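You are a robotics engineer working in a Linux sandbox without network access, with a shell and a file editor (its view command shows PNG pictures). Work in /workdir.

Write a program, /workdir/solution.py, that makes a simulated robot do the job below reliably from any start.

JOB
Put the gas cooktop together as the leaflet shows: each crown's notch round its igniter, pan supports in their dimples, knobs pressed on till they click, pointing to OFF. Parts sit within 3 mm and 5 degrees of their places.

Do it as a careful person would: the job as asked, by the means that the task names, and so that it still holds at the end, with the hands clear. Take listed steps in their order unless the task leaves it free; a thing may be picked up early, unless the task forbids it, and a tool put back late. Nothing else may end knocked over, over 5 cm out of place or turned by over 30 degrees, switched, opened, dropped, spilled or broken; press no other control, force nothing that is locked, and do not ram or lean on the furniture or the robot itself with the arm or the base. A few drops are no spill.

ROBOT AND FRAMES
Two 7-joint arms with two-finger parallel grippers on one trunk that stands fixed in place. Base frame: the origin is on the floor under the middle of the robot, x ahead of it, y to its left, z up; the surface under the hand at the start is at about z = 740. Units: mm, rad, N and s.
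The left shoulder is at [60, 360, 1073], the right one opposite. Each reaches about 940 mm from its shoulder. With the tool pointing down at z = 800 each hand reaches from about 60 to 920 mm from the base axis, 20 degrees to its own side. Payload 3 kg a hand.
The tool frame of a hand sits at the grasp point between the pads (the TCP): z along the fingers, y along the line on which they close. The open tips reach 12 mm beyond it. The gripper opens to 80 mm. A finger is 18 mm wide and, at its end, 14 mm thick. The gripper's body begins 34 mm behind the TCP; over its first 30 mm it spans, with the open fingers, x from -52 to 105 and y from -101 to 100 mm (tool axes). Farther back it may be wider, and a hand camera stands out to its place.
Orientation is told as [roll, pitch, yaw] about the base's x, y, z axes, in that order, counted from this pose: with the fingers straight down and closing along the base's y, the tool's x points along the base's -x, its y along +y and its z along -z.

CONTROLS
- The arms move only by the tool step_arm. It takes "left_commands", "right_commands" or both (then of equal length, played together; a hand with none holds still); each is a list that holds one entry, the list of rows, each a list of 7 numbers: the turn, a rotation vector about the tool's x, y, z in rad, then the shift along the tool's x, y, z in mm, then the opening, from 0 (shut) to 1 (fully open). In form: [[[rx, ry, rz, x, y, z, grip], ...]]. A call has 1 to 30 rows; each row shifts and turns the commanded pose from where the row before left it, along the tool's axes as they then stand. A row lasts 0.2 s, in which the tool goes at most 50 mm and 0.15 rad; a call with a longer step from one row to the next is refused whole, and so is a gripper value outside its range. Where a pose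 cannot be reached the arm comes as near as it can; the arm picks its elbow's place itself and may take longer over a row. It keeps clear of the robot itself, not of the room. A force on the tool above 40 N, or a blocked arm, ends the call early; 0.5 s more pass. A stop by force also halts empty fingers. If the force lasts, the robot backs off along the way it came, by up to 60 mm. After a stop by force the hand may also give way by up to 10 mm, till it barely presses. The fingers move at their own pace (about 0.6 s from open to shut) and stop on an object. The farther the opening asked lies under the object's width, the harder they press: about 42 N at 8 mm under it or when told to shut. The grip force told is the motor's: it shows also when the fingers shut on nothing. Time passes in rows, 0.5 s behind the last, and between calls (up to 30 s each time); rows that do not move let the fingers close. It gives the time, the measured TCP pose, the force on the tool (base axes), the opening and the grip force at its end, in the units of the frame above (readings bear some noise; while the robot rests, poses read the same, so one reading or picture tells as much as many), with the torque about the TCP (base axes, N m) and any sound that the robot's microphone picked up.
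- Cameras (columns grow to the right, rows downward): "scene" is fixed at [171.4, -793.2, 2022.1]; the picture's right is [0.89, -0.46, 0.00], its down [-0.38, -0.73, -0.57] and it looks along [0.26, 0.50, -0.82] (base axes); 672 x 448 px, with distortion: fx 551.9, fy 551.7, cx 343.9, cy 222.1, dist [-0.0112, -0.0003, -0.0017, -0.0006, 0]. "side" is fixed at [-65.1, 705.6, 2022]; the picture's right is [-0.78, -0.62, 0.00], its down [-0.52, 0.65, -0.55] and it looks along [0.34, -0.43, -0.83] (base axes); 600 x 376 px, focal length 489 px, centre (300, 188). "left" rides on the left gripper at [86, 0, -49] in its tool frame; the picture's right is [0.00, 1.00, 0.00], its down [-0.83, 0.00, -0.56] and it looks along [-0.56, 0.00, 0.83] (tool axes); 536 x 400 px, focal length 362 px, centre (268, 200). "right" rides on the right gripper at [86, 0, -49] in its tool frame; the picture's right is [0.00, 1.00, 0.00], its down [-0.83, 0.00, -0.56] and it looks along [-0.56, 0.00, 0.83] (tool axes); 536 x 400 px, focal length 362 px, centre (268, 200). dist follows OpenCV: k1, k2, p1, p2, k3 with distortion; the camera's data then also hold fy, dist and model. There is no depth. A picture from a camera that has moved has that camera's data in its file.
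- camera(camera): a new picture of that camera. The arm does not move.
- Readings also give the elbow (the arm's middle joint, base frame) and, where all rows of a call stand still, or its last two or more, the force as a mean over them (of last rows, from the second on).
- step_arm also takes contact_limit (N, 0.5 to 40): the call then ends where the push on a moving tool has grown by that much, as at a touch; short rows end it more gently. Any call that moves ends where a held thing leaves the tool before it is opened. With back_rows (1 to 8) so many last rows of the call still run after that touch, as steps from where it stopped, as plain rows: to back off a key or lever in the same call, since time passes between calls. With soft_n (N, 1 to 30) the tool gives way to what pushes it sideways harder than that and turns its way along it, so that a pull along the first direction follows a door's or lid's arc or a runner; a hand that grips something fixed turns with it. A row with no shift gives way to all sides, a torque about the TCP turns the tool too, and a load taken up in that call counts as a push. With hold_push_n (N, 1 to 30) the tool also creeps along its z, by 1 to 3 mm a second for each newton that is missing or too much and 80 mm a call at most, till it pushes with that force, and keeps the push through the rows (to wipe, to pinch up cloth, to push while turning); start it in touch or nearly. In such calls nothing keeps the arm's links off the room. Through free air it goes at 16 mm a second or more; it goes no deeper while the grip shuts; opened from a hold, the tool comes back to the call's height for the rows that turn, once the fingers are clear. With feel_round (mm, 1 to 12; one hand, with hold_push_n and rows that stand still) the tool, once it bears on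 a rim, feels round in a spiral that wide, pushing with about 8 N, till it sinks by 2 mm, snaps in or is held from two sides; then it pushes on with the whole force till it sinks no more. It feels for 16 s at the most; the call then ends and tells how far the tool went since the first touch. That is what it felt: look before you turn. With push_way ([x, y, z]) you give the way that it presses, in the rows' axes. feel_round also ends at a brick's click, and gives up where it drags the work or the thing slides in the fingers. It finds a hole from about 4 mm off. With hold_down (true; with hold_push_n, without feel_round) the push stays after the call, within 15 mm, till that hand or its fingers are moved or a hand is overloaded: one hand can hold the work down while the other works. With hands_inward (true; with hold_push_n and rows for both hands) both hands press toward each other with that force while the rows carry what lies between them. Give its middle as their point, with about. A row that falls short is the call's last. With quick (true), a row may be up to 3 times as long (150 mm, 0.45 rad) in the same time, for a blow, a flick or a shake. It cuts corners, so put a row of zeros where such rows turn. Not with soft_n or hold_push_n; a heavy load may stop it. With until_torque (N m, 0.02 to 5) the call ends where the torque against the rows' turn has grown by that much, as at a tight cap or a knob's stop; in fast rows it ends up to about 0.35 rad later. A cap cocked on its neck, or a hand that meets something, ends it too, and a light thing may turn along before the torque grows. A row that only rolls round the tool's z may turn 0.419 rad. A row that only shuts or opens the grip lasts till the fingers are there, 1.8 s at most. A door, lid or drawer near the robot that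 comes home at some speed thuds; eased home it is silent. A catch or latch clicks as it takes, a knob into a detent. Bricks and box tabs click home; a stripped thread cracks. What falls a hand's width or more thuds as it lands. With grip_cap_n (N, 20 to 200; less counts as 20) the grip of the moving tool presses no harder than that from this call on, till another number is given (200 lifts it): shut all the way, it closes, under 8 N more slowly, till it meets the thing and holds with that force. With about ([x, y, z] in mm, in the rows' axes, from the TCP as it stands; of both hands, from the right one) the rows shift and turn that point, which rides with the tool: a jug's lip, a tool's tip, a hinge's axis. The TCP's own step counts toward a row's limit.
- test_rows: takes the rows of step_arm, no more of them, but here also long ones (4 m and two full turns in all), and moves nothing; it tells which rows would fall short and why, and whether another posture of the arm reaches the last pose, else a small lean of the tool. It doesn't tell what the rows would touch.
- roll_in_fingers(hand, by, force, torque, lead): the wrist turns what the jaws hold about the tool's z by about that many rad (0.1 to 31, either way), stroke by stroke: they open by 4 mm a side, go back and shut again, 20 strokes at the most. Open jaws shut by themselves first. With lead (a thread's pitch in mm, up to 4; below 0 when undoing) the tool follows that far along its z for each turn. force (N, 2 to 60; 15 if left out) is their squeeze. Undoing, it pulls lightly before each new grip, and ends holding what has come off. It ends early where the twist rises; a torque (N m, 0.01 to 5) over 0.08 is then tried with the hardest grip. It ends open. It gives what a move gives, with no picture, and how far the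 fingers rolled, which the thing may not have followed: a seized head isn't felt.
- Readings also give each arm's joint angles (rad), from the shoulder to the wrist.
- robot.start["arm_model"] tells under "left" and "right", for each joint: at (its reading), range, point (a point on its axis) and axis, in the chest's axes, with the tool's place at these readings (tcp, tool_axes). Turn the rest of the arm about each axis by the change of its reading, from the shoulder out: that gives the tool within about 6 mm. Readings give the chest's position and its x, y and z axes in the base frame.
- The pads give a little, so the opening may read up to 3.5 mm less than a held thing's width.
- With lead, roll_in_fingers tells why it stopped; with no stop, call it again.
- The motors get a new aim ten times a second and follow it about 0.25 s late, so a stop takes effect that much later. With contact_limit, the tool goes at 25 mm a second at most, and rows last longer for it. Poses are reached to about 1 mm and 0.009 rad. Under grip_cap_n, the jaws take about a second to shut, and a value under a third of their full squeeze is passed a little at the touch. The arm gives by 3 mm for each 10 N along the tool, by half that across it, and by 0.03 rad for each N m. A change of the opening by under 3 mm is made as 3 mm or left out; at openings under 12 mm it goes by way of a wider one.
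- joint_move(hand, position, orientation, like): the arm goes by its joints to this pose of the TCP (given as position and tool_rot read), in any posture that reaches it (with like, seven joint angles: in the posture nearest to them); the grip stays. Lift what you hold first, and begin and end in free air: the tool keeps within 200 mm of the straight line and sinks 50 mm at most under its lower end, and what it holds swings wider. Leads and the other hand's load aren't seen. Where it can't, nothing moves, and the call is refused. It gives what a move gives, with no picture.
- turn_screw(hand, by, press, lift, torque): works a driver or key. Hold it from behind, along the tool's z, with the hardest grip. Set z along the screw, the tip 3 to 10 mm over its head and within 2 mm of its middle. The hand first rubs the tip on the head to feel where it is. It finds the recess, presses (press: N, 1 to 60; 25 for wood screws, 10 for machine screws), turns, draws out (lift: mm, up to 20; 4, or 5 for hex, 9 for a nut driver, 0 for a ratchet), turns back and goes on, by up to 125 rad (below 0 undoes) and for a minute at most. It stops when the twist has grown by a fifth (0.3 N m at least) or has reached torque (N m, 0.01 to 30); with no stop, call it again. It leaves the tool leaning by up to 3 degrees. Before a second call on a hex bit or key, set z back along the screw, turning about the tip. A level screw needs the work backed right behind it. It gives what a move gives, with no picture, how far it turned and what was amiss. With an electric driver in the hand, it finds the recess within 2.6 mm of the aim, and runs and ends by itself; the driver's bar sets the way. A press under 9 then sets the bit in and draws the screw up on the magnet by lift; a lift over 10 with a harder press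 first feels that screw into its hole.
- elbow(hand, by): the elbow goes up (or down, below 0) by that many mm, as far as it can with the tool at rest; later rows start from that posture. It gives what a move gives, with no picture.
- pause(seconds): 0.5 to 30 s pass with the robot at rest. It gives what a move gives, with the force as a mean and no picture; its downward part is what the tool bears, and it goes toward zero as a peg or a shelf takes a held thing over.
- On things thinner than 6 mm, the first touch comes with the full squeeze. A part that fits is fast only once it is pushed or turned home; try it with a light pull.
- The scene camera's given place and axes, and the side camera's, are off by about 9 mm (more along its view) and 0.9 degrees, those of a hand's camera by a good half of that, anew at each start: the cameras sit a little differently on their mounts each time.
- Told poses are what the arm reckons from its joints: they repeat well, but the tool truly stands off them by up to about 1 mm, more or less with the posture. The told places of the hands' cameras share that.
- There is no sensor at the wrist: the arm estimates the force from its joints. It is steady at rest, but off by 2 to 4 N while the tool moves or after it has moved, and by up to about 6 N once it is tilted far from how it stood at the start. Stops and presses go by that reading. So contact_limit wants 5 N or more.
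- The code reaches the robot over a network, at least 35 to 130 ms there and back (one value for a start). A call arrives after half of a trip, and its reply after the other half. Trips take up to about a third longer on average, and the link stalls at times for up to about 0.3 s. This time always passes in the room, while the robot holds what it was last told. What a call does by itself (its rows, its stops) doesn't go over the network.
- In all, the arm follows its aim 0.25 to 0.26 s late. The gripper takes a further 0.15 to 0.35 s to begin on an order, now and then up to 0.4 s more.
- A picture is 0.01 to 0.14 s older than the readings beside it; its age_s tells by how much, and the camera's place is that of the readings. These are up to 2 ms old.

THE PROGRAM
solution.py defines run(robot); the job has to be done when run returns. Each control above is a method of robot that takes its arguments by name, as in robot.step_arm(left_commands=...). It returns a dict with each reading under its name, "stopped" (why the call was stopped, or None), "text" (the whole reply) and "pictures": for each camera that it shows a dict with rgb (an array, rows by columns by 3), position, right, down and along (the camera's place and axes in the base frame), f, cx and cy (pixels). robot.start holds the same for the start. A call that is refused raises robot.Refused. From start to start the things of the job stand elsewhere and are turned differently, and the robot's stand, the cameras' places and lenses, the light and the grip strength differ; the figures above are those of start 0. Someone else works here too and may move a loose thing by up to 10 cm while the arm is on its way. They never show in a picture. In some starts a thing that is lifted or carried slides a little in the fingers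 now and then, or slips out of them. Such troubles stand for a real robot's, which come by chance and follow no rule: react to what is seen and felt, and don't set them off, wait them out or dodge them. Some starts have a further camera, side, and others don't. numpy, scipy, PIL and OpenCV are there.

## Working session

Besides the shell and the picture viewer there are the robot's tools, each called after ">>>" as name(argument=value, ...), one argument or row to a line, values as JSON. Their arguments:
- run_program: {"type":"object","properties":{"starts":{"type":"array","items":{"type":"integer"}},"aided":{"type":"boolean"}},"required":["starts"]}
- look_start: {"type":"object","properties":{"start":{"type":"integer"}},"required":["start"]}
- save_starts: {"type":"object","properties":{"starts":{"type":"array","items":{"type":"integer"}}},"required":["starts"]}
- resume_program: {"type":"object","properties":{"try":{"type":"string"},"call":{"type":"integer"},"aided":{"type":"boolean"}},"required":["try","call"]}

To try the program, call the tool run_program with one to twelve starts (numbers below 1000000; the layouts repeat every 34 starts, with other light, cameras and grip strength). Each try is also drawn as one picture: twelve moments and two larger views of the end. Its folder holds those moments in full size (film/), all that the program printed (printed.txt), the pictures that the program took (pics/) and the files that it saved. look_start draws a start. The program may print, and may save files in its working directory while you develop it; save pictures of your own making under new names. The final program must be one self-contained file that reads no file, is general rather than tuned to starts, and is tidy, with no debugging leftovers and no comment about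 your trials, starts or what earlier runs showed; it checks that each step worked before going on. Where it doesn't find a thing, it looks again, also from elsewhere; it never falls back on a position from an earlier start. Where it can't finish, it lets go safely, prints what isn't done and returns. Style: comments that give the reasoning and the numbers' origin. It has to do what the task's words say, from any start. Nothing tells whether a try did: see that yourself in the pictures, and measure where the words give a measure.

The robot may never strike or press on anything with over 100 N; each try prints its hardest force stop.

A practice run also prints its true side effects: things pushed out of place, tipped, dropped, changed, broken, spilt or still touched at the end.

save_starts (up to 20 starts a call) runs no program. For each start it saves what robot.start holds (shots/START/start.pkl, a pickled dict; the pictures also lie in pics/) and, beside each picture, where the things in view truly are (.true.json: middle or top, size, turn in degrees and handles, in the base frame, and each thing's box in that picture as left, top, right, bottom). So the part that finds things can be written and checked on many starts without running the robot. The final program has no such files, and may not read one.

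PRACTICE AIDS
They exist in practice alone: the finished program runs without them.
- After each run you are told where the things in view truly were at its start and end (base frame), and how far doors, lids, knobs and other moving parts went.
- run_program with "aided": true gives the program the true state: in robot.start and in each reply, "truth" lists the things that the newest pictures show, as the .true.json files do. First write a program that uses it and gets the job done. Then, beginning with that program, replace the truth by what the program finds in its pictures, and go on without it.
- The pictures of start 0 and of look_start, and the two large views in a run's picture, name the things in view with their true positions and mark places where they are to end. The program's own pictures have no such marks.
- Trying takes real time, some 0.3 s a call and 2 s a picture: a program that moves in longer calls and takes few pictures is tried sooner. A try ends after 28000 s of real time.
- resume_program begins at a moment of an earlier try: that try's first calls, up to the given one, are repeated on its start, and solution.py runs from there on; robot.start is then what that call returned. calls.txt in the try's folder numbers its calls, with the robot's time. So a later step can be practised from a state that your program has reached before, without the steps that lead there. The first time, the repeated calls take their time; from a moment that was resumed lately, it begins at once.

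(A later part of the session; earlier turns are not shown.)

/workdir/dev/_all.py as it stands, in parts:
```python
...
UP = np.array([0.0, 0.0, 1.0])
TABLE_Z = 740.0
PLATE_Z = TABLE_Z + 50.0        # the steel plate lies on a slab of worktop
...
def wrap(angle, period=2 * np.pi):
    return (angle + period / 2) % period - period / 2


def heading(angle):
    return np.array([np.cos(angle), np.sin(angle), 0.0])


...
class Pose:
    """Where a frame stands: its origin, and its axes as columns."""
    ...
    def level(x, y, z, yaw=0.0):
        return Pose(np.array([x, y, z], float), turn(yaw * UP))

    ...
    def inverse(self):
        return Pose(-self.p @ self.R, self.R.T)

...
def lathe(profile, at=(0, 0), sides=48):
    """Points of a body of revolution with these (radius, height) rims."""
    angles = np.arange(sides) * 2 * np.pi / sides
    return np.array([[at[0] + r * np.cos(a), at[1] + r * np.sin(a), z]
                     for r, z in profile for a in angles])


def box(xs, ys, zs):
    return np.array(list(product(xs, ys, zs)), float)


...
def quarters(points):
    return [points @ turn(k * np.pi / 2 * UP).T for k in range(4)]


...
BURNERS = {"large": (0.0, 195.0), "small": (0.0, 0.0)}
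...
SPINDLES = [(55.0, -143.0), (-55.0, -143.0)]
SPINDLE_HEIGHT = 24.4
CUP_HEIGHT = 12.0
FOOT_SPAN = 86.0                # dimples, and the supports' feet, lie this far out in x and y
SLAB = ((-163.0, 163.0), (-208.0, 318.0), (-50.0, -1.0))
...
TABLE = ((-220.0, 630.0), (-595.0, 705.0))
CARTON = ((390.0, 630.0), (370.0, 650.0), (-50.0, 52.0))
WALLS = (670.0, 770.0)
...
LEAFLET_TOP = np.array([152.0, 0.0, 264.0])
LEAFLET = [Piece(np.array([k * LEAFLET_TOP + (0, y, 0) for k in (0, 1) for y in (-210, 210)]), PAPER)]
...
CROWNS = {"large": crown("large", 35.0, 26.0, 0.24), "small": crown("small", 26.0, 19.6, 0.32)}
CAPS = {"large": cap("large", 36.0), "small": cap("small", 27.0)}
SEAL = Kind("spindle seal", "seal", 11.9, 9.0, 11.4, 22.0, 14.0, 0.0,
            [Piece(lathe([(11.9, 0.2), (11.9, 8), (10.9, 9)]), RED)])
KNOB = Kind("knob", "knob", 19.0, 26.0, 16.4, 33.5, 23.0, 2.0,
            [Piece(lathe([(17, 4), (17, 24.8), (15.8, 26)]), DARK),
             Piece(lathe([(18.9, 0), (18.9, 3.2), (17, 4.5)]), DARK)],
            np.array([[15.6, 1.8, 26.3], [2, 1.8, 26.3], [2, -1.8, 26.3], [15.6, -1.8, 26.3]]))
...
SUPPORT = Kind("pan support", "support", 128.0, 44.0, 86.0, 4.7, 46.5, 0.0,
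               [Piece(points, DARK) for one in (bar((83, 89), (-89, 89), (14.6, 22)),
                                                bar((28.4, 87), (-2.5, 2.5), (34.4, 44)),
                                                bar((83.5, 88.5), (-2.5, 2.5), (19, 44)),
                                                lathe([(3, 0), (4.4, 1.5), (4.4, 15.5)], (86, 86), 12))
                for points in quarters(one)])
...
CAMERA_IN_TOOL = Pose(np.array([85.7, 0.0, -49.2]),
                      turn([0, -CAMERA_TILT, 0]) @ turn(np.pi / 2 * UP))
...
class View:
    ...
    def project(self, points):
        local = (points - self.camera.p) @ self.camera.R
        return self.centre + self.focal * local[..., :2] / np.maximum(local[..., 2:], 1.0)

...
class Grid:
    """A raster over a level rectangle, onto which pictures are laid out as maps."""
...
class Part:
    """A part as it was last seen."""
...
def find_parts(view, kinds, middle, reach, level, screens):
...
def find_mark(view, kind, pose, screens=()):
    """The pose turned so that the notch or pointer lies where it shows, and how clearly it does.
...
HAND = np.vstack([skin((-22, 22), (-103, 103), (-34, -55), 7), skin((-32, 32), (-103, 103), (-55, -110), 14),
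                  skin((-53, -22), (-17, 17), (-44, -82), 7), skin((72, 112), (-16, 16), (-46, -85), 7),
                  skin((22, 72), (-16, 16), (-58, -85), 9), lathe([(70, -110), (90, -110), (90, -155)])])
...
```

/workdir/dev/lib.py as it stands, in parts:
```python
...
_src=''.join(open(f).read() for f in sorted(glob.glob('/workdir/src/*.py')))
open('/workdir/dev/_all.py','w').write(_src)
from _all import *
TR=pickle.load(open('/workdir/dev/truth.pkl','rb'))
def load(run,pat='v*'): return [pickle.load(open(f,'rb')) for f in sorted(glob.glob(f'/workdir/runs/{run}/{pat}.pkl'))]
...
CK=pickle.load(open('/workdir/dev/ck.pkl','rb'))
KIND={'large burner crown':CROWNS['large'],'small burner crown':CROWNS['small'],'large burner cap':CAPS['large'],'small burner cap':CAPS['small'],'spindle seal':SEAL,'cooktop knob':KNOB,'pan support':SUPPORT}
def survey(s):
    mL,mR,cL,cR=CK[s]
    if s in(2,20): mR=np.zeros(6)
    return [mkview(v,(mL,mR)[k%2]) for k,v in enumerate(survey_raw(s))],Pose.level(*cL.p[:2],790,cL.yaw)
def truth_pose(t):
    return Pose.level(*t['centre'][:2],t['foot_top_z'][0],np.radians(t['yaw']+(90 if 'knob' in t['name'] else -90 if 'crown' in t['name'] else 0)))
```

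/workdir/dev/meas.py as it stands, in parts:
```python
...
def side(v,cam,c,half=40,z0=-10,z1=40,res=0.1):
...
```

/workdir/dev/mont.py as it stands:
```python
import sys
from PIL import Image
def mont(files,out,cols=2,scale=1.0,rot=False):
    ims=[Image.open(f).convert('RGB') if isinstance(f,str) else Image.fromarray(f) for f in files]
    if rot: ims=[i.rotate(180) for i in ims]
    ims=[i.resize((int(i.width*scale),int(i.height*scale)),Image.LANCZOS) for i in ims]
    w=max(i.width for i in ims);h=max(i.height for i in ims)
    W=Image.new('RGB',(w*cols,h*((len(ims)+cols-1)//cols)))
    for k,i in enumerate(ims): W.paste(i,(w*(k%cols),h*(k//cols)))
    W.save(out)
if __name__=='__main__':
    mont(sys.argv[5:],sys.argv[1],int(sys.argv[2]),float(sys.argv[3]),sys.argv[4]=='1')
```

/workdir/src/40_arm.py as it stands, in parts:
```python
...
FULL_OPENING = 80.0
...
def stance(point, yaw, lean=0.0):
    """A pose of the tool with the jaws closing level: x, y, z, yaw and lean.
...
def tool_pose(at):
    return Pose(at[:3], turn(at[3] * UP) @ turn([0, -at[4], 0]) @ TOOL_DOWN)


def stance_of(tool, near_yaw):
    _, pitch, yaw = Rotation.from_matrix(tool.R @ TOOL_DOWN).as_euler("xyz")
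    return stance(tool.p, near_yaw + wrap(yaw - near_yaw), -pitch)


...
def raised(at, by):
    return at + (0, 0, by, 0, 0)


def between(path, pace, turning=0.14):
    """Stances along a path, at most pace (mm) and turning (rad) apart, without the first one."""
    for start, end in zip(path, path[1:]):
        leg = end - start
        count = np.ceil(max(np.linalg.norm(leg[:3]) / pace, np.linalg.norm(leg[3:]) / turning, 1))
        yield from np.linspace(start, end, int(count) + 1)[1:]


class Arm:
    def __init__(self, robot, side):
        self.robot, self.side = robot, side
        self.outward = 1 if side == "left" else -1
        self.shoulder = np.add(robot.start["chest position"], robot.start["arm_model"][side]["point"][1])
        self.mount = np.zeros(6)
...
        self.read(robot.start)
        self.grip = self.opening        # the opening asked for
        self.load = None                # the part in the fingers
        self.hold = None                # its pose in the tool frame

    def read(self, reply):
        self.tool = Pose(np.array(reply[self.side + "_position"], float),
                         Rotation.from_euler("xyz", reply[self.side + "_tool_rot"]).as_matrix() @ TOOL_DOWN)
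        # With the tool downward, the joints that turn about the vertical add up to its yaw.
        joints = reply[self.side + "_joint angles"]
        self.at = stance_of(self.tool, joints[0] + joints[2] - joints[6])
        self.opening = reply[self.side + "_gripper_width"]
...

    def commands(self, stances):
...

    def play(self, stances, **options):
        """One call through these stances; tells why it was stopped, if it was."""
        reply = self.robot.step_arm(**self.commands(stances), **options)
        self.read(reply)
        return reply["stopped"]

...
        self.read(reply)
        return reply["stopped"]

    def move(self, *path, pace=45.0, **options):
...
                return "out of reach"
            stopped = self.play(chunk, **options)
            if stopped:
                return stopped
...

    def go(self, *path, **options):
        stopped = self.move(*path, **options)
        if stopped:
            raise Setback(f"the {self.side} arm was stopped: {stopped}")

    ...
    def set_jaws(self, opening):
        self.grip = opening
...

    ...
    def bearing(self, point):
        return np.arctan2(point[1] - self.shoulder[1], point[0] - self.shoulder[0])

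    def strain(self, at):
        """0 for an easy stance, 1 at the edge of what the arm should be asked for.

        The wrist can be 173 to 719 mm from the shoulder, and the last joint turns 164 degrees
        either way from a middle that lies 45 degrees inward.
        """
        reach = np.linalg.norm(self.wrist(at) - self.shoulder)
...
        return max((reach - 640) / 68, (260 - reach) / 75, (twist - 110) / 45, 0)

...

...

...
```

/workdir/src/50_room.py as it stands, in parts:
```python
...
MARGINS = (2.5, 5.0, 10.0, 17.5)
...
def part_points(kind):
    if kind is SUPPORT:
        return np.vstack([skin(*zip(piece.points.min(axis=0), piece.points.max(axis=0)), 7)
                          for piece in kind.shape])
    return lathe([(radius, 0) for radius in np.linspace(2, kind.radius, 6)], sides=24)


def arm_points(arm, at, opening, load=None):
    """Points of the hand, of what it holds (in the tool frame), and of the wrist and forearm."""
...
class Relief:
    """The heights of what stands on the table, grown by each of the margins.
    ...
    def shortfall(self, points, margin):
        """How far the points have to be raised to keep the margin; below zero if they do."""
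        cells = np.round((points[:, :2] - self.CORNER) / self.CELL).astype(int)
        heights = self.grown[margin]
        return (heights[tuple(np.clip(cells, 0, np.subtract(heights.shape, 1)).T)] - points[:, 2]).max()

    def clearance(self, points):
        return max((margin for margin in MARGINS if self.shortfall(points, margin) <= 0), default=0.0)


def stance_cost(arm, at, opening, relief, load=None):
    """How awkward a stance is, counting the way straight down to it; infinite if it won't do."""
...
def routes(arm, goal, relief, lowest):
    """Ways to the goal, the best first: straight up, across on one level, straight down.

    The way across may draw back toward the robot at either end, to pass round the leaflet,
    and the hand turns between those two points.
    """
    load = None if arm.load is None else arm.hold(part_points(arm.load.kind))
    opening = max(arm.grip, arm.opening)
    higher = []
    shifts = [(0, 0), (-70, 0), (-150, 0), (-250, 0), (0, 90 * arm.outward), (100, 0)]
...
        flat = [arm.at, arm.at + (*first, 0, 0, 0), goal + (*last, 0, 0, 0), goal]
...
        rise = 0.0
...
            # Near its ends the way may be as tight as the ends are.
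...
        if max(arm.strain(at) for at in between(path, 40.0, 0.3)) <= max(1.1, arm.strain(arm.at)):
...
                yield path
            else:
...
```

```bash
cd /workdir && python - <<'E'
import re
p='src/40_arm.py'; s=open(p).read()
old=s[s.index("    def play(self"):s.index("    def go(self")]
new='''    def play(self, stances, **options):
        """One call through these stances; tells why it was stopped, if it was."""
        reply = self.robot.step_arm(**self.commands(stances), **options)
        self.read(reply)
        return reply["stopped"]

    def stay(self, rows, **options):
        """One call whose rows stand still."""
        still = [0.0] * 6 + [min(self.grip / FULL_OPENING, 1.0)]
        reply = self.robot.step_arm(**{self.side + "_commands": [[still] * rows]}, **options)
        self.read(reply)
        return reply["stopped"]

    def move(self, *path, pace=45.0, **options):
        """Go through these stances in straight lines; still rows keep the corners sharp."""
        stances = []
        for leg in zip((self.at, *path), path):
            if len(path) == 1 or np.abs((leg[1] - leg[0]) * (1, 1, 1, 100, 100)).max() > 0.01:
                stances += [*between(leg, pace), leg[1]]
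        for chunk in np.array_split(stances + [path[-1]], len(stances) // 30 + 1):
            # Rows are steps, so each call has to begin where the one before was to end.
            if np.linalg.norm(self.at[:3] - chunk[0][:3]) > pace + 4:
                return "out of reach"
            stopped = self.play(chunk, **options)
            if stopped:
                return stopped
        return "out of reach" if np.linalg.norm(self.at[:3] - path[-1][:3]) > 6 else None

'''
s=s.replace(old,new)
s=s.replace('''        self.play([self.at] * 4)''','''        self.stay(2)''')
s=s.replace('''        self.heard = str(reply.get("heard", ""))''','''        self.heard += str(reply.get("heard", ""))''')
s=s.replace('''        self.mount = np.zeros(6)
''','''        self.mount = np.zeros(6)
        self.heard = ""
''')
s=s.replace('''    def yaws_like(self, yaw, point):
        """The one way of reaching this yaw that lies nearest to the middle of the wrist's range."""
        middle = self.bearing(point) - np.radians(45) * self.outward
        return middle + wrap(yaw - middle)
''','''    def middle_yaw(self, point):
        return self.bearing(point) - np.radians(45) * self.outward

    def unwound(self, at):
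        """The same pose, with the yaw counted from the middle of the wrist's range."""
        middle = self.middle_yaw(at)
        return stance(at[:3], middle + wrap(at[3] - middle), at[4])

    def drawn_in(self, at):
        """The stance moved toward the shoulder, if that is needed to reach it with ease."""
        inward = stance(-10 * heading(self.bearing(at)), 0)
        return min((at + k * inward for k in range(30)), key=lambda near: max(self.strain(near), 0.6))
''')
s=s.replace("twist = abs(np.degrees(at[3] - self.bearing(at)) + 45 * self.outward)","twist = abs(np.degrees(at[3] - self.middle_yaw(at)))")
open(p,'w').write(s)

p='src/50_room.py'; s=open(p).read()
old=s[s.index("    load = None if arm.load"):]
new='''    load = None if arm.load is None else arm.hold(part_points(arm.load.kind))
    opening = max(arm.grip, arm.opening)
    higher = []
    shifts = [(0, 0), (-70, 0), (-150, 0), (-250, 0), (0, 90 * arm.outward), (100, 0)]
    for first, last in sorted(product(shifts, repeat=2), key=lambda pair: np.abs(pair).sum()):
        flat = [arm.at, arm.at + (*first, 0, 0, 0), goal + (*last, 0, 0, 0), goal]
        flat = [np.r_[at[:2], lowest, at[3:]] for at in flat]
        rise = 0.0
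        for at in (flat[0], *between(flat, 15.0, 0.12)):
            # Near its ends the way may be as tight as the ends are.
            away = min(np.linalg.norm((at - end) * (1, 1, 0, 100, 100)) for end in (flat[0], flat[-1]))
            rise = max(rise, relief.shortfall(arm_points(arm, at, opening, load), MARGINS[int(min(away / 15, 3))]))
        heights = np.repeat(np.maximum(lowest + rise, (arm.at[2], goal[2])), 2)
        path = [np.r_[at[:2], height, at[3:]] for at, height in zip(flat, heights)] + [goal]
        if max(arm.strain(at) for at in between(path, 40.0, 0.3)) <= max(1.1, arm.strain(arm.at)):
            if lowest + rise <= max(lowest + 25, min(arm.at[2], goal[2])):
                yield path
            else:
                higher.append((4 * rise + np.abs((first, last)).sum(), path))
    yield from (path for _, path in sorted(higher, key=lambda entry: entry[0]))


'''
s=s.replace(old,new)
open(p,'w').write(s)
E
cat > src/55_scene.py <<'E'
# ---------------------------------------------------------------------------- what is where

@dataclass(eq=False)
class Seat:
    """A place on the cooktop, and the part that has been seen to sit in it."""
    name: str
    kind: Kind
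    place: tuple
    below: "Seat" = None        # has to be filled first
    part: Part = None

    def pose(self, cooktop):
        yaw = np.pi if self.kind.family == "crown" else 0.0
        return cooktop * Pose.level(*self.place, self.kind.seat_height, yaw)


def seats_in_order():
    """The steps of the leaflet."""
    crowns = [Seat(f"{size} crown", CROWNS[size], at) for size, at in BURNERS.items()]
    caps = [Seat(f"{size} cap", CAPS[size], seat.place, seat) for size, seat in zip(BURNERS, crowns)]
    supports = [Seat(f"pan support over the {size} burner", SUPPORT, seat.place, seat)
                for size, seat in zip(BURNERS, caps)]
    seals = [Seat(f"{which} seal", SEAL, at) for which, at in zip(("far", "near"), SPINDLES)]
    knobs = [Seat(f"{which} knob", KNOB, seat.place, seat) for which, seat in zip(("far", "near"), seals)]
    return crowns + caps + supports + seals + knobs


def bodies_of(parts):
    return [part.pose(piece.points) for part in parts for piece in part.kind.shape if piece.solid]


def clash(one, other):
    """Whether two sightings can't both be true.  A small part may lie inside a support's frame."""
    apart = np.linalg.norm(one.pose.p[:2] - other.pose.p[:2])
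    if SUPPORT in (one.kind, other.kind):
        return one.kind is other.kind and apart < 150
    return apart < 0.8 * (one.kind.radius + other.kind.radius)


class Scene:
    def __init__(self, cooktop):
        self.cooktop = cooktop
        self.leaflet = None
        self.seats = seats_in_order()
        self.loose = []

    @property
    def seated(self):
        return [seat.part for seat in self.seats if seat.part]

    def fittings(self):
        """What stands up from the plate: cups, igniters, dimples and spindles."""
        bodies = [lathe([(3, 0), (3, SPINDLE_HEIGHT)], at) for at in SPINDLES]
        for size, (x, y) in BURNERS.items():
            radius = CROWNS[size].radius
            bodies += [lathe([(radius / 2 + 5, z) for z in (0, CUP_HEIGHT)], (x, y)),
                       lathe([(3, 0), (3, 23)], (x - radius + 4, y))]
            bodies += [points + (x, y, 0) for points in quarters(lathe([(10.5, 0), (9, 4)], (FOOT_SPAN, FOOT_SPAN)))]
        return [self.cooktop(points) for points in bodies]

    def leaflet_bodies(self):
        if self.leaflet is None:
            # Till it is found, all of the table behind the cooktop counts as taken by it.
            return [self.cooktop(box((180, TABLE[0][1]), (-250, 400), (-50, LEAFLET_TOP[2] - 50)))]
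        # The board in steps, each reaching back to the foot of the prop.
        return [self.leaflet(box((k * LEAFLET_TOP[0] - 3, 197), (-212, 212), (0, (k + 0.025) * LEAFLET_TOP[2] + 3)))
                for k in np.arange(0, 1, 0.025)]

    def relief(self, without=None):
        room = [box((-900, 900), (-1200, 1200), (TABLE_Z - PLATE_Z,)), box(*SLAB[:2], (0,)), box(*CARTON),
                box((WALLS[0], 900), (-1200, 1200), (900,)), box((-900, 900), (WALLS[1], 1200), (900,))]
        parts = [part for part in self.loose + self.seated if part is not without]
        return Relief([self.cooktop(body) for body in room] + self.fittings() + self.leaflet_bodies()
                      + bodies_of(parts))

    def on_table(self, point, inset=0.0):
        local = self.cooktop.inverse()(point)
        return all(low + inset < value < high - inset for value, (low, high) in zip(local, TABLE))

    def on_slab(self, point):
        local = self.cooktop.inverse()(point)
        return all(low < value < high for value, (low, high) in zip(local, SLAB[:2]))

    def sightings(self, view, kinds, middle, reach):
        """Parts of these kinds that the view shows round this point, on the table or the plate."""
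        screens = [self.cooktop(box(*SLAB))]
        if self.leaflet is not None:
            screens.append(self.leaflet(LEAFLET[0].points))
        found = [part for part in find_parts(view, kinds, middle, reach, TABLE_Z, screens)
                 if self.on_table(part.pose.p) and not self.on_slab(part.pose.p)]
        for part in found:
            if part.kind.mark is not None:
                part.pose, _ = find_mark(view, part.kind, part.pose)
        return found

    def take_in(self, found):
        """Add the best sightings to the loose parts, up to the number that the seats call for."""
        for part in sorted(found, key=lambda part: -part.match):
            wanted = sum(seat.kind is part.kind and seat.part is None for seat in self.seats)
            known = sum(other.kind is part.kind for other in self.loose)
            if known < wanted and not any(clash(part, other) for other in self.loose):
                self.loose.append(part)


# ---------------------------------------------------------------------------- choosing grips

LEANS = np.radians([0, 10, -10, 18, -18, -26, -34, -42])
BAR_GRIP = 39.0     # from a support's middle: as near to it as the pads fit on a bar


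@dataclass
class Grip:
    cost: float
    arm: Arm
    at: np.ndarray
    direct: bool                # the part can go to its seat in this grip


def gaping(kind):
    """The opening with which the fingers go round a part."""
    return min(kind.grip_width + 18, FULL_OPENING)


def grip_stances(arm, part, lean):
    """Stances that take the part, with how far its notch or bar is turned from the camera."""
    kind = part.kind
    if kind is SUPPORT:
        spots = [(BAR_GRIP * heading(k * np.pi / 2), k * np.pi / 2 + about) for k in range(4) for about in (0, np.pi)]
    else:
        # The pads keep 50 degrees away from a crown's notch.
        spots = [(np.zeros(3), yaw) for yaw in np.radians(np.arange(0, 360, 10))
                 if kind.family != "crown" or abs(np.sin(yaw)) < 0.65]
    # A leaning pad keeps its middle on the part's axis and its lowest corner at the same height.
    height = kind.grip_height + 12.5 * (np.cos(lean) - 1) + 9 * abs(np.sin(lean))
    for point, yaw in spots:
        yaw += part.pose.yaw
        yield arm.unwound(stance(part.pose(point) + height * UP - 3.5 * np.sin(lean) * heading(yaw), yaw, lean))


def stance_holding(arm, hold, pose):
    """The stance that brings a part, held like this, to this pose."""
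    at = stance_of(pose * hold.inverse(), 0.0)
    return arm.unwound(stance(at[:3] + pose.p - tool_pose(at)(hold.p), *at[3:]))


def like_poses(kind, pose):
    """The poses in which a part of this kind sits just as well."""
    count = {"crown": 1, "knob": 1, "support": 4}.get(kind.family, 18)
    return [pose * Pose.level(0, 0, 0, k * 2 * np.pi / count) for k in range(count)]


def best_setting(arm, kind, hold, poses, relief):
    """The cost, the pose and the stance of the easiest way to set a held part down."""
    stances = [stance_holding(arm, hold, pose) for pose in poses]
    costs = [stance_cost(arm, at, gaping(kind), relief) for at in stances]
    best = int(np.argmin(costs))
    return costs[best], poses[best], stances[best]


def grips(arms, part, seat, scene, leans=LEANS):
    """The ways to take a part, the best first.  A leaning grip serves only to fetch it nearer."""
    kind = part.kind
    relief = scene.relief(without=None if kind is SUPPORT else part)
    poses = like_poses(kind, seat.pose(scene.cooktop))
    found = []
    for lean in leans:
        for arm in arms:
            setting = None
            for at in grip_stances(arm, part, lean):
                cost = stance_cost(arm, at, gaping(kind), relief)
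                tool = tool_pose(at)
                sight = np.linspace(tool(CAMERA_IN_TOOL.p), tool.p, 30)[:22]
                if np.isinf(cost) or (kind is not SUPPORT and not relief.clearance(sight - 8 * UP)):
                    continue
                hold = tool.inverse() * part.pose
                if kind.family == "crown" and hold.R[0, 0] < 0:
                    cost += 3       # the notch would lie beyond the picture's edge
                if setting is None or len(poses) < 5:
                    setting = np.inf if lean else best_setting(arm, kind, hold, poses, relief)[0]
                # An arm that is already there shouldn't change its mind for a trifle.
                cost += min(np.linalg.norm((at - arm.at) * (0.02, 0.02, 0, 4, 4)), 2)
                found.append(Grip(cost + min(setting, 20), arm, at, setting < 20))
        if any(grip.direct for grip in found):
            break
    return sorted(found, key=lambda grip: grip.cost)


def staging_stance(arm, arms, seat, scene):
    """Where to set the held part down on the table, so that the next grip can seat it."""
    kind = arm.load.kind
    relief = scene.relief()
    footprint = lathe([(radius, 0) for radius in np.linspace(0, kind.radius + 10, 12)])
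    grid = Grid(*TABLE, 35.0)
    spots = scene.cooktop(np.dstack([grid.x, grid.y, np.full_like(grid.x, TABLE_Z - PLATE_Z)])).reshape(-1, 3)
    spots = [spot for spot in spots if scene.on_table(spot, kind.radius + 30)
             and relief.clearance(footprint + spot + 13 * UP) == MARGINS[-1]]
    target = seat.pose(scene.cooktop).p
    spots.sort(key=lambda spot: np.linalg.norm(spot - target) + 0.5 * np.linalg.norm(spot - arm.at[:3]))
    found = []
    for spot in spots:
        poses = [Pose.level(*spot, yaw) for yaw in np.radians(np.arange(0, 360, 30))]
        cost, pose, at = best_setting(arm, kind, arm.hold, poses, relief)
        if np.isfinite(cost):
            found += [(cost + grip.cost, pose, at)
                      for grip in grips(arms, Part(kind, pose), seat, scene, LEANS[:1])[:1] if grip.direct]
            if len(found) == 10:
                break
    return min(found, key=lambda entry: entry[0], default=None)


E
cat > dev/t_plan.py <<'E'
import sys; sys.path.insert(0,'/workdir/dev')
from lib import *
np.set_printoptions(precision=0,suppress=True,linewidth=200)
LF=pickle.load(open('/workdir/dev/lf.pkl','rb'))
class Rb: start=pickle.load(open(sorted(glob.glob('/workdir/shots/*/start.pkl'))[0],'rb'))
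def mkscene(s):
    c=CK[s][2]; sc=Scene(Pose.level(*c.p[:2],790,c.yaw)); l=LF[s]; sc.leaflet=Pose(l.p,l.R) if hasattr(l,'R') else Pose.level(*l[0],l[1])
    sc.loose=[Part(KIND[t['name']],truth_pose(t)) for t in TR[s] if t['name'] in KIND]
    return sc
def route(arm,goal,sc,lowest):
    t=time.time(); p=next(routes(arm,goal,sc.relief(),lowest),None); arm.at=goal
    return 'NOROUTE' if p is None else 'z%d'%max(a[2] for a in p[:4])
if __name__=='__main__':
  for s in map(int,sys.argv[1:]):
    t0=time.time(); sc=mkscene(s); arms=[Arm(Rb,'right'),Arm(Rb,'left')]; out=[]
    for a in arms: a.at=stance((330,480*a.outward,1000),0)
    for seat in sc.seats:
        for k in range(3):
            opts=[(g,p) for p in sc.loose if p.kind is seat.kind for g in grips(arms,p,seat,sc)[:1]]
            if not opts: out.append(f'{seat.name}: NOGRIP'); break
            g,p=min(opts,key=lambda o:o[0].cost); a=g.arm
            a.grip=a.opening=gaping(p.kind); r1=route(a,raised(g.at,70),sc,870); a.at=g.at
            a.load=p; a.hold=tool_pose(g.at).inverse()*p.pose; sc.loose.remove(p); a.grip=a.opening=p.kind.grip_width
            if g.direct:
                c,pose,at=best_setting(a,p.kind,a.hold,like_poses(p.kind,seat.pose(sc.cooktop)),sc.relief())
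                r2=route(a,raised(at,30),sc,800+p.kind.grip_height); a.at=raised(at,50); a.load=None; p.pose=pose; seat.part=p
                if g.cost>14 or 'NO' in r1+r2 or max(int(r[1:]) for r in (r1,r2) if r[0]=='z')>900: out.append(f'{seat.name}: {a.side} cost {g.cost:.0f} {r1} {r2}')
                break
            st=staging_stance(a,arms,seat,sc)
            if st is None: out.append(f'{seat.name}: NOSTAGE'); a.load=None; break
            r2=route(a,raised(st[2],30),sc,800+p.kind.grip_height); a.load=None; p0=p.pose.p; p.pose=st[1]; sc.loose.append(p)
            out.append(f'{seat.name}: stage {a.side[0]} lean {np.degrees(g.at[4]):.0f} c{g.cost:.0f} {p0[:2]}->{st[1].p[:2]} {r1} {r2}')
    print(s,'%.0fs'%(time.time()-t0),' | '.join(out),flush=True)
E
python dev/t_plan.py 0 1 2
```

```text
0 4s large crown: left cost 6 z1000 z843 | small crown: right cost 8 z1000 z843 | large cap: left cost 18 z870 z855 | small cap: right cost 14 z870 z855 | pan support over the large burner: left cost 14 z875 z866 | pan support over the small burner: right cost 14 z875 z866 | far seal: NOGRIP | near seal: NOGRIP | near knob: stage r lean -42 c30 [ 938. -387.]->[ 600. -349.] z870 z834
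1 4s large crown: left cost 8 z1000 z843 | small crown: right cost 11 z1000 z843 | large cap: left cost 18 z870 z855 | small cap: right cost 14 z870 z855 | pan support over the large burner: left cost 14 z875 z866 | pan support over the small burner: right cost 14 z875 z866 | far seal: NOGRIP | near seal: NOGRIP | near knob: stage r lean 18 c27 [ 865. -341.]->[ 647. -349.] z870 z823
2 5s large crown: left cost 6 z1000 z843 | small crown: NOGRIP | large cap: left cost 18 z870 z855 | pan support over the large burner: left cost 14 z875 z866 | pan support over the small burner: left cost 14 z886 z873 | far seal: NOGRIP | near seal: NOGRIP | far knob: right cost 6 z1000 z845 | near knob: stage r lean 18 c29 [761.  48.]->[502. -46.] z887 z823
```

```bash
cd /workdir && python - <<'E'
p='src/55_scene.py'; s=open(p).read()
old=s[s.index("    def relief(self"):s.index("    def on_table")]
new='''    def bodies(self):
        room = [box((-900, 900), (-1200, 1200), (TABLE_Z - PLATE_Z,)), box(*SLAB[:2], (0,)), box(*CARTON),
                box((WALLS[0], 900), (-1200, 1200), (900,)), box((-900, 900), (WALLS[1], 1200), (900,))]
        return ([self.cooktop(body) for body in room] + self.fittings() + self.leaflet_bodies()
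                + bodies_of(self.loose + self.seated))

    def relief_round(self, kind, point):
        """All but a part at this point and what it stands on, which the fingers have to come near."""
        floor = PLATE_Z if self.on_slab(point) else TABLE_Z
        return Relief([body for body in self.bodies() if body[:, 2].max() > floor + 1 and (
            np.ptp(body[:, :2], axis=0).max() > 80
            or np.linalg.norm((body.mean(axis=0) - point)[:2]) > min(kind.radius, 40))])

'''
s=s.replace(old,new)
s=s.replace('''    relief = scene.relief(without=None if kind is SUPPORT else part)
    poses = like_poses(kind, seat.pose(scene.cooktop))
''','''    poses = like_poses(kind, seat.pose(scene.cooktop))
    relief, seat_relief = (scene.relief_round(kind, pose.p) for pose in (part.pose, poses[0]))
''')
s=s.replace("best_setting(arm, kind, hold, poses, relief)[0]","best_setting(arm, kind, hold, poses, seat_relief)[0]")
s=s.replace('''    relief = scene.relief()
    footprint''','''    relief = Relief([body for body in scene.bodies() if body[:, 2].max() > TABLE_Z + 1])
    footprint''')
s=s.replace("footprint + spot + 13 * UP","footprint + spot")
open(p,'w').write(s)
p='dev/t_plan.py'; s=open(p).read()
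s=s.replace("routes(arm,goal,sc.relief(),lowest)","routes(arm,goal,Relief(sc.bodies()),lowest)").replace("like_poses(p.kind,seat.pose(sc.cooktop)),sc.relief())","like_poses(p.kind,seat.pose(sc.cooktop)),sc.relief_round(p.kind,seat.pose(sc.cooktop).p))").replace("z')>900","z')>(1000 if 'crown' in seat.name else 900)").replace("stance((330,480*a.outward,1000),0)","stance((330,480*a.outward,900),0)").replace("g.cost>14","g.cost>11")
open(p,'w').write(s)
E
(python dev/t_plan.py $(seq 0 16) > /tmp/a.txt &  python dev/t_plan.py $(seq 17 33) > /tmp/b.txt; wait); cat /tmp/a.txt /tmp/b.txt | sed 's/pan support over the//g'
```

```text
0 4s near knob: stage r lean -42 c29 [ 938. -387.]->[ 600. -349.] z870 z834
1 4s near knob: stage r lean 18 c26 [ 865. -341.]->[ 577. -349.] z870 z823
2 5s small crown: NOGRIP | near seal: NOGRIP | near knob: stage r lean 18 c29 [761.  48.]->[502. -46.] z887 z823
3 4s near seal: stage r lean 10 c25 [ 845. -456.]->[ 655. -454.] z870 z814
4 6s small crown: stage r lean 10 c25 [ 860. -353.]->[ 743. -312.] z900 z820 | near knob: stage r lean 18 c32 [ 719. -204.]->[ 533. -312.] z870 z823
5 5s near seal: NOGRIP | far knob: stage r lean -34 c28 [ 935. -345.]->[ 705. -316.] z870 z835 | near knob: NOGRIP
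6 4s near seal: stage r lean 18 c26 [ 893. -348.]->[ 494. -254.] z870 z814 | near knob: NOGRIP
7 3s large crown: stage l lean 10 c30 [604. 331.]->[600. 454.] z900 z820 | near seal: NOGRIP
8 3s near seal: NOGRIP
9 7s small crown: stage r lean 10 c25 [ 854. -365.]->[ 787. -364.] z900 z820 | small cap: stage r lean 18 c26 [ 875. -490.]->[ 751. -539.] z870 z815 | near seal: stage r lean 18 c29 [ 818. -270.]->[ 612. -399.] z870 z814
10 5s large crown: left cost 11 z900 z843 | near seal: NOGRIP | near knob: stage r lean 18 c25 [ 762. -268.]->[ 481. -299.] z870 z823
11 5s large crown: NOGRIP | small cap: stage r lean 18 c25 [ 807. -247.]->[ 775. -318.] z870 z815 | near knob: stage r lean -26 c28 [ 902. -290.]->[ 530. -353.] z870 z823
12 3s near seal: NOGRIP
13 3s 
14 3s near knob: NOGRIP
15 4s near seal: stage r lean 18 c25 [ 781. -119.]->[ 428. -249.] z870 z814
16 5s large cap: left cost 11 z870 z855 | near seal: stage r lean 18 c25 [ 856. -476.]->[ 599. -449.] z870 z814 | near knob: stage r lean 18 c25 [ 845. -561.]->[ 599. -449.] z870 z823
17 4s small crown: NOGRIP | near knob: stage r lean 18 c26 [ 882. -225.]->[ 601. -180.] z870 z827
18 4s small cap: right cost 11 z870 z855 | near knob: stage r lean 18 c26 [ 877. -422.]->[ 599. -395.] z870 z823
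19 4s near knob: stage r lean 18 c25 [ 861. -325.]->[ 708. -379.] z870 z823
20 5s small crown: stage r lean 18 c27 [768.  27.]->[ 572. -153.] z900 z820
21 3s near seal: NOGRIP
22 3s small crown: NOGRIP | near seal: stage r lean -26 c27 [ 905. -408.]->[ 529. -451.] z870 z814
23 6s near seal: stage r lean -34 c29 [ 664. -289.]->[ 483. -396.] z881 z819 | near knob: stage r lean 18 c25 [ 833. -323.]->[ 623. -361.] z871 z823
24 5s small crown: stage r lean -18 c28 [ 709. -299.]->[ 665. -489.] z900 z820 | near seal: NOGRIP | near knob: stage r lean 18 c27 [ 894. -485.]->[ 595. -349.] z870 z823
25 6s small crown: stage r lean -26 c27 [ 898. -229.]->[ 722. -261.] z900 z820 | near seal: stage r lean 18 c25 [ 827. -153.]->[ 477. -296.] z870 z814
26 6s far seal: stage r lean 10 c31 [ 688. -114.]->[ 736. -182.] z886 z837 | near seal: NOGRIP | near knob: stage r lean 18 c25 [ 859. -256.]->[ 526. -252.] z870 z823
27 3s near seal: NOGRIP
28 4s small crown: NOGRIP | near knob: stage r lean 18 c25 [ 873. -303.]->[ 479. -299.] z870 z823
29 5s small crown: stage r lean -10 c27 [ 842. -227.]->[ 739. -335.] z900 z820 | large cap: stage l lean -26 c28 [890. 578.]->[703. 470.] z870 z815 | far seal: right cost 11 z886 z834 | near seal: NOGRIP
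30 3s near seal: NOGRIP
31 3s 
32 2s 
33 6s small cap: stage r lean 10 c25 [ 689. -325.]->[ 674. -384.] z870 z815 | near seal: stage r lean 10 c24 [ 614. -318.]->[ 429. -349.] z870 z814 | near knob: NOGRIP
```

```bash
cd /workdir && cat > dev/t_why.py <<'E'
import sys; sys.path.insert(0,'/workdir/dev')
from t_plan import *
from collections import Counter
for s in map(int,sys.argv[1:]):
    sc=mkscene(s); arms=[Arm(Rb,'right'),Arm(Rb,'left')]
    for seat in sc.seats:
        opts=[(g,p) for p in sc.loose if p.kind is seat.kind for g in grips(arms,p,seat,sc)[:1]]
        if opts:
            g,p=min(opts,key=lambda o:o[0].cost); sc.loose.remove(p); p.pose=seat.pose(sc.cooktop); seat.part=p; continue
        for p in [p for p in sc.loose if p.kind is seat.kind]:
            rel=sc.relief_round(p.kind,p.pose.p); C=Counter(); ms=9
            for lean in LEANS:
                for a in arms:
                    for at in grip_stances(a,p,lean):
                        st=max(a.strain(at),a.strain(raised(at,80))); 
                        if st>1: C['strain']+=1
                        elif tool_pose(at)(HAND)[:,2].min()<746: C['table']+=1
                        elif not rel.clearance(arm_points(a,at,gaping(p.kind))): C['clear']+=1
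                        else: C['sight']+=1
                        if rel.clearance(arm_points(a,at,gaping(p.kind))) and tool_pose(at)(HAND)[:,2].min()>746 and st<ms: ms=st; bat=at
            near=sorted((np.linalg.norm((o.pose.p-p.pose.p)[:2]).round(),o.kind.name) for o in sc.loose if o is not p)[:1]
            print(s,seat.name,p.pose.p[:2],'d',[round(np.linalg.norm((p.pose.p-a.shoulder)[:2])) for a in arms],'ck',sc.cooktop.inverse()(p.pose.p)[:2],'lf',sc.leaflet.inverse()(p.pose.p)[:2],dict(C),'minstrain %.2f'%ms,np.degrees(bat[3:]) if ms<9 else '',near)
E
(python dev/t_why.py 2 5 6 7 8 10 11 12 14 > /tmp/a.txt &  python dev/t_why.py 17 21 22 24 26 27 28 29 30 33 > /tmp/b.txt; wait); cat /tmp/a.txt /tmp/b.txt | sed 's/np.float64//g'
```

```text
17 small crown [ 336. -174.] d [333, 601] ck [ -65. -239.] lf [-233. -416.] {'clear': 274, 'strain': 14} minstrain 9.00  [((185.0), 'pan support')]
21 near seal [ 886. -200.] d [842, 998] ck [ 430. -214.] lf [ 165. -293.] {'strain': 552, 'clear': 24} minstrain 1.17 [-107.  -42.] [((89.0), 'knob')]
22 small crown [ 707. -302.] d [650, 926] ck [ 203. -166.] lf [ -27. -291.] {'clear': 128, 'strain': 160} minstrain 9.00  [((80.0), 'knob')]
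24 near seal [ 810. -155.] d [778, 910] ck [ 205. -120.] lf [ -85. -166.] {'clear': 137, 'strain': 437, 'sight': 2} minstrain 0.86 [-9.  0.] [((103.0), 'knob')]
26 near seal [ 845. -109.] d [824, 915] ck [ 344. -172.] lf [ 123. -267.] {'strain': 533, 'clear': 43} minstrain 1.08 [-95. -42.] [((148.0), 'knob')]
27 near seal [ 652. -126.] d [637, 766] ck [202. -36.] lf [ -54. -149.] {'clear': 395, 'strain': 181} minstrain 9.00  [((216.0), 'knob')]
28 small crown [ 522. -227.] d [481, 747] ck [  68. -243.] lf [-110. -330.] {'clear': 249, 'strain': 39} minstrain 9.00  [((96.0), 'spindle seal')]
29 near seal [ 930. -216.] d [882, 1044] ck [ 322. -231.] lf [   4. -341.] {'strain': 576} minstrain 1.01 [189. -42.] [((122.0), 'knob')]
30 near seal [ 641. -196.] d [604, 804] ck [ 189. -205.] lf [  14. -252.] {'clear': 319, 'strain': 257} minstrain 9.00  [((77.0), 'knob')]
33 near knob [ 859. -258.] d [806, 1010] ck [ 455. -224.] lf [ 276. -218.] {'strain': 503, 'clear': 73} minstrain 1.08 [-95. -34.] []Traceback (most recent call last):
  File "/workdir/dev/t_why.py", line 2, in <module>
    from t_plan import *
  File "/workdir/dev/t_plan.py", line 2, in <module>
    from lib import *
  File "/workdir/dev/lib.py", line 9, in <module>
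    def mkview(v,mount=np.zeros(6)): return View(v['pic'],v['p'],v.get('w',80.),mount)
                       ^^
NameError: name 'np' is not defined
```

```bash
cd /workdir && sed -i "s#^open('/workdir/dev/_all.py','w').write(_src)#open(f'/tmp/_all{os.getpid()}.py','w').write(_src); import shutil; shutil.copy(f'/tmp/_all{os.getpid()}.py',f'/workdir/dev/_t{os.getpid()}'); os.replace(f'/workdir/dev/_t{os.getpid()}','/workdir/dev/_all.py'); os.remove(f'/tmp/_all{os.getpid()}.py')#" dev/lib.py && python dev/t_why.py 2 5 6 7 8 10 11 12 14 | sed 's/np.float64//g'
python - <<'E'
import sys; sys.path.insert(0,'/workdir/dev')
from t_plan import *
ims=[]
for s,(x,y) in [(17,(336,-174)),(22,(707,-302)),(24,(810,-155)),(27,(652,-126)),(28,(522,-227)),(30,(641,-196))]:
    vs,ck=survey(s)
    v=min(vs,key=lambda v:np.linalg.norm(v.project(np.array([x,y,740.]))-v.centre))
    im=v.rgb.astype(np.uint8).copy(); cv2.circle(im,tuple(int(c) for c in v.project(np.array([x,y,745.]))),25,(255,0,255),1); im=np.ascontiguousarray(im[::-1,::-1]); cv2.putText(im,str(s),(5,390),0,1,(255,0,0),2); ims.append(im)
mont(ims,'/workdir/v/m.png',3)
E
```

```text
2 small crown [607.  46.] d [681, 631] ck [ 201. -223.] lf [  25. -283.] {'clear': 273, 'strain': 15} minstrain 9.00  [((153.0), 'small cap')]
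2 near seal [834. 124.] d [913, 809] ck [ 428. -145.] lf [ 247. -192.] {'strain': 510, 'clear': 66} minstrain 3.23 [-54. -42.] [((105.0), 'knob')]
5 near seal [700. -46.] d [713, 758] ck [196. -10.] lf [ -49. -101.] {'clear': 377, 'strain': 199} minstrain 9.00  [((230.0), 'knob')]
5 near knob [ 844. -225.] d [796, 978] ck [ 339. -189.] lf [ 112. -264.] {'strain': 491, 'clear': 85} minstrain 9.00  [((230.0), 'spindle seal')]
6 near knob [ 886. -137.] d [856, 964] ck [ 382. -198.] lf [ 215. -261.] {'strain': 557, 'clear': 19} minstrain 1.20 [224. -42.] []
7 near seal [ 892. -246.] d [840, 1030] ck [ 388. -209.] lf [  83. -305.] {'strain': 545, 'clear': 31} minstrain 1.23 [56. 18.] [((177.0), 'knob')]
8 near seal [ 885. -235.] d [835, 1017] ck [ 381. -200.] lf [ 234. -283.] {'strain': 542, 'clear': 34} minstrain 1.04 [45. 18.] [((75.0), 'knob')]
10 near seal [651. -27.] d [679, 707] ck [195. -43.] lf [-50. -72.] {'strain': 131, 'clear': 445} minstrain 9.00  [((265.0), 'knob')]
11 large crown [821. 325.] d [1024, 762] ck [316. 363.] lf [115. 284.] {'strain': 215, 'clear': 73} minstrain 9.00  [((236.0), 'large cap')]
12 near seal [ 900. -362.] d [840, 1108] ck [ 348. -277.] lf [  32. -284.] {'strain': 550, 'clear': 26} minstrain 1.00 [200. -34.] [((137.0), 'knob')]
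14 near knob [ 884. -235.] d [834, 1017] ck [ 330. -246.] lf [ 131. -258.] {'strain': 541, 'clear': 35} minstrain 9.00  []
```

View /workdir/v/m.png

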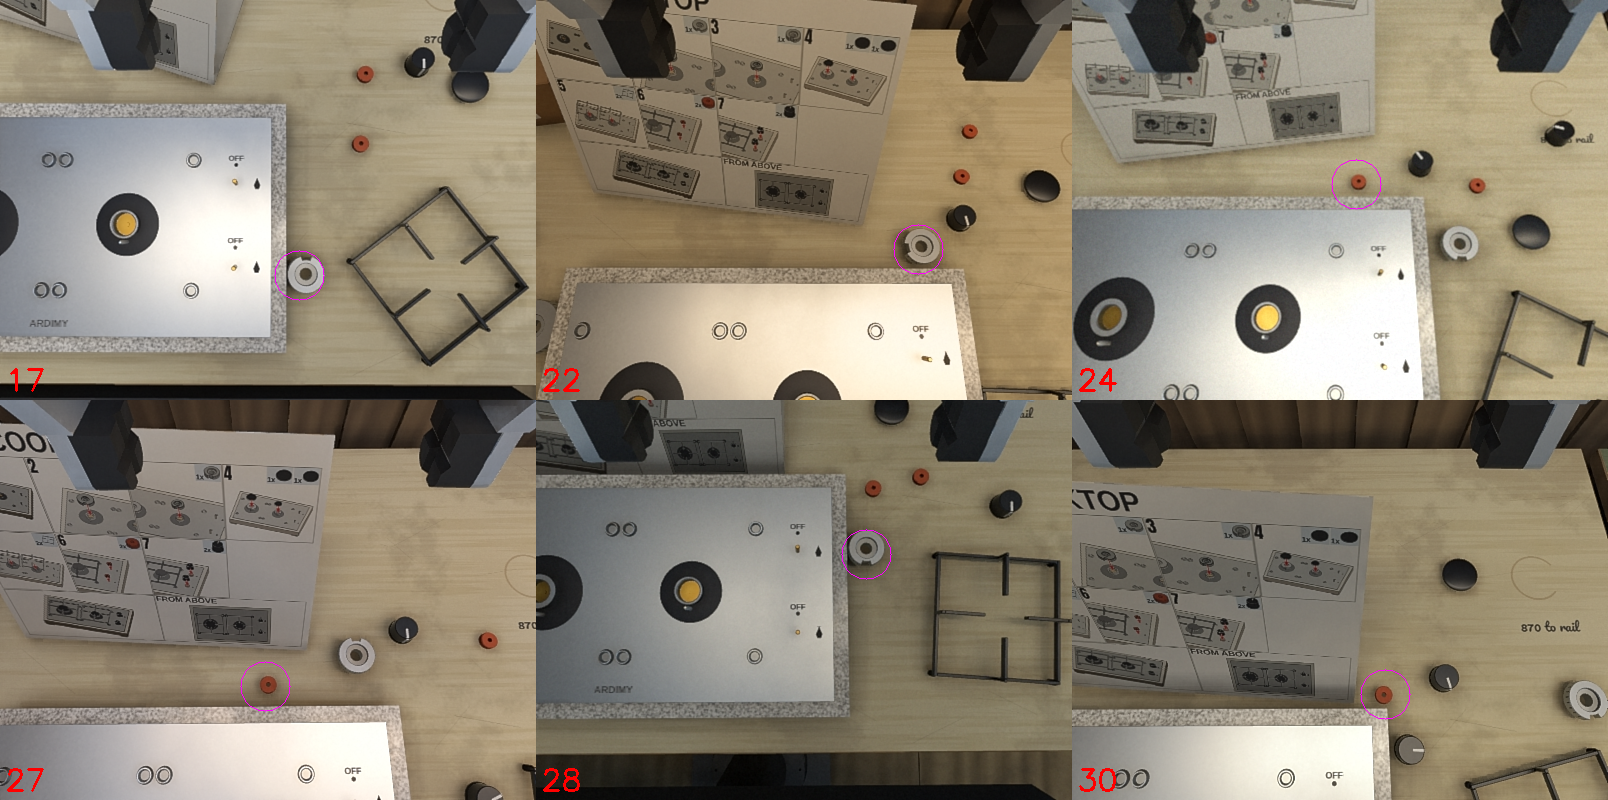

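```bash
cd /workdir && python - <<'E'
import sys,json; sys.path.insert(0,'/workdir/dev')
from t_plan import *
ims=[]
for f in sorted(glob.glob('/workdir/shots/*/start.pkl'))[:6]:
    st=pickle.load(open(f,'rb'))
    for cam in ('scene','side'):
        if cam not in st['pictures'] or len(ims)>=8: continue
        p=st['pictures'][cam]; R=np.column_stack([p['right'],p['down'],p['along']])
        def proj(P):
            l=(P-np.array(p['position']))@R; return np.array([p['cx'],p['cy']])+p['f']*l[...,:2]/l[...,2:]
        class B: start=st
        for side in ('right','left'):
            if (cam=='scene')!=(side=='right'): continue
            a=Arm(B,side); z=4
            im=cv2.resize(p['rgb'],None,fx=z,fy=z,interpolation=cv2.INTER_CUBIC)
            for q in proj(a.tool(lathe([(90,-132)],sides=24))): cv2.circle(im,tuple((q*z).astype(int)),2,(255,0,0),-1)
            for d,c in (((90,0),(0,255,0)),((0,90),(0,0,255))): cv2.circle(im,tuple((proj(a.tool([*d,-132]))*z).astype(int)),5,c,-1)
            c=(proj(a.tool([0,0,-110]))*z).astype(int); ims.append(np.ascontiguousarray(im[max(c[1]-260,0):c[1]+240,max(c[0]-200,0):c[0]+200]))
mont(ims,'/workdir/v/m.png',4)
E
```

```text
(no output)
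```

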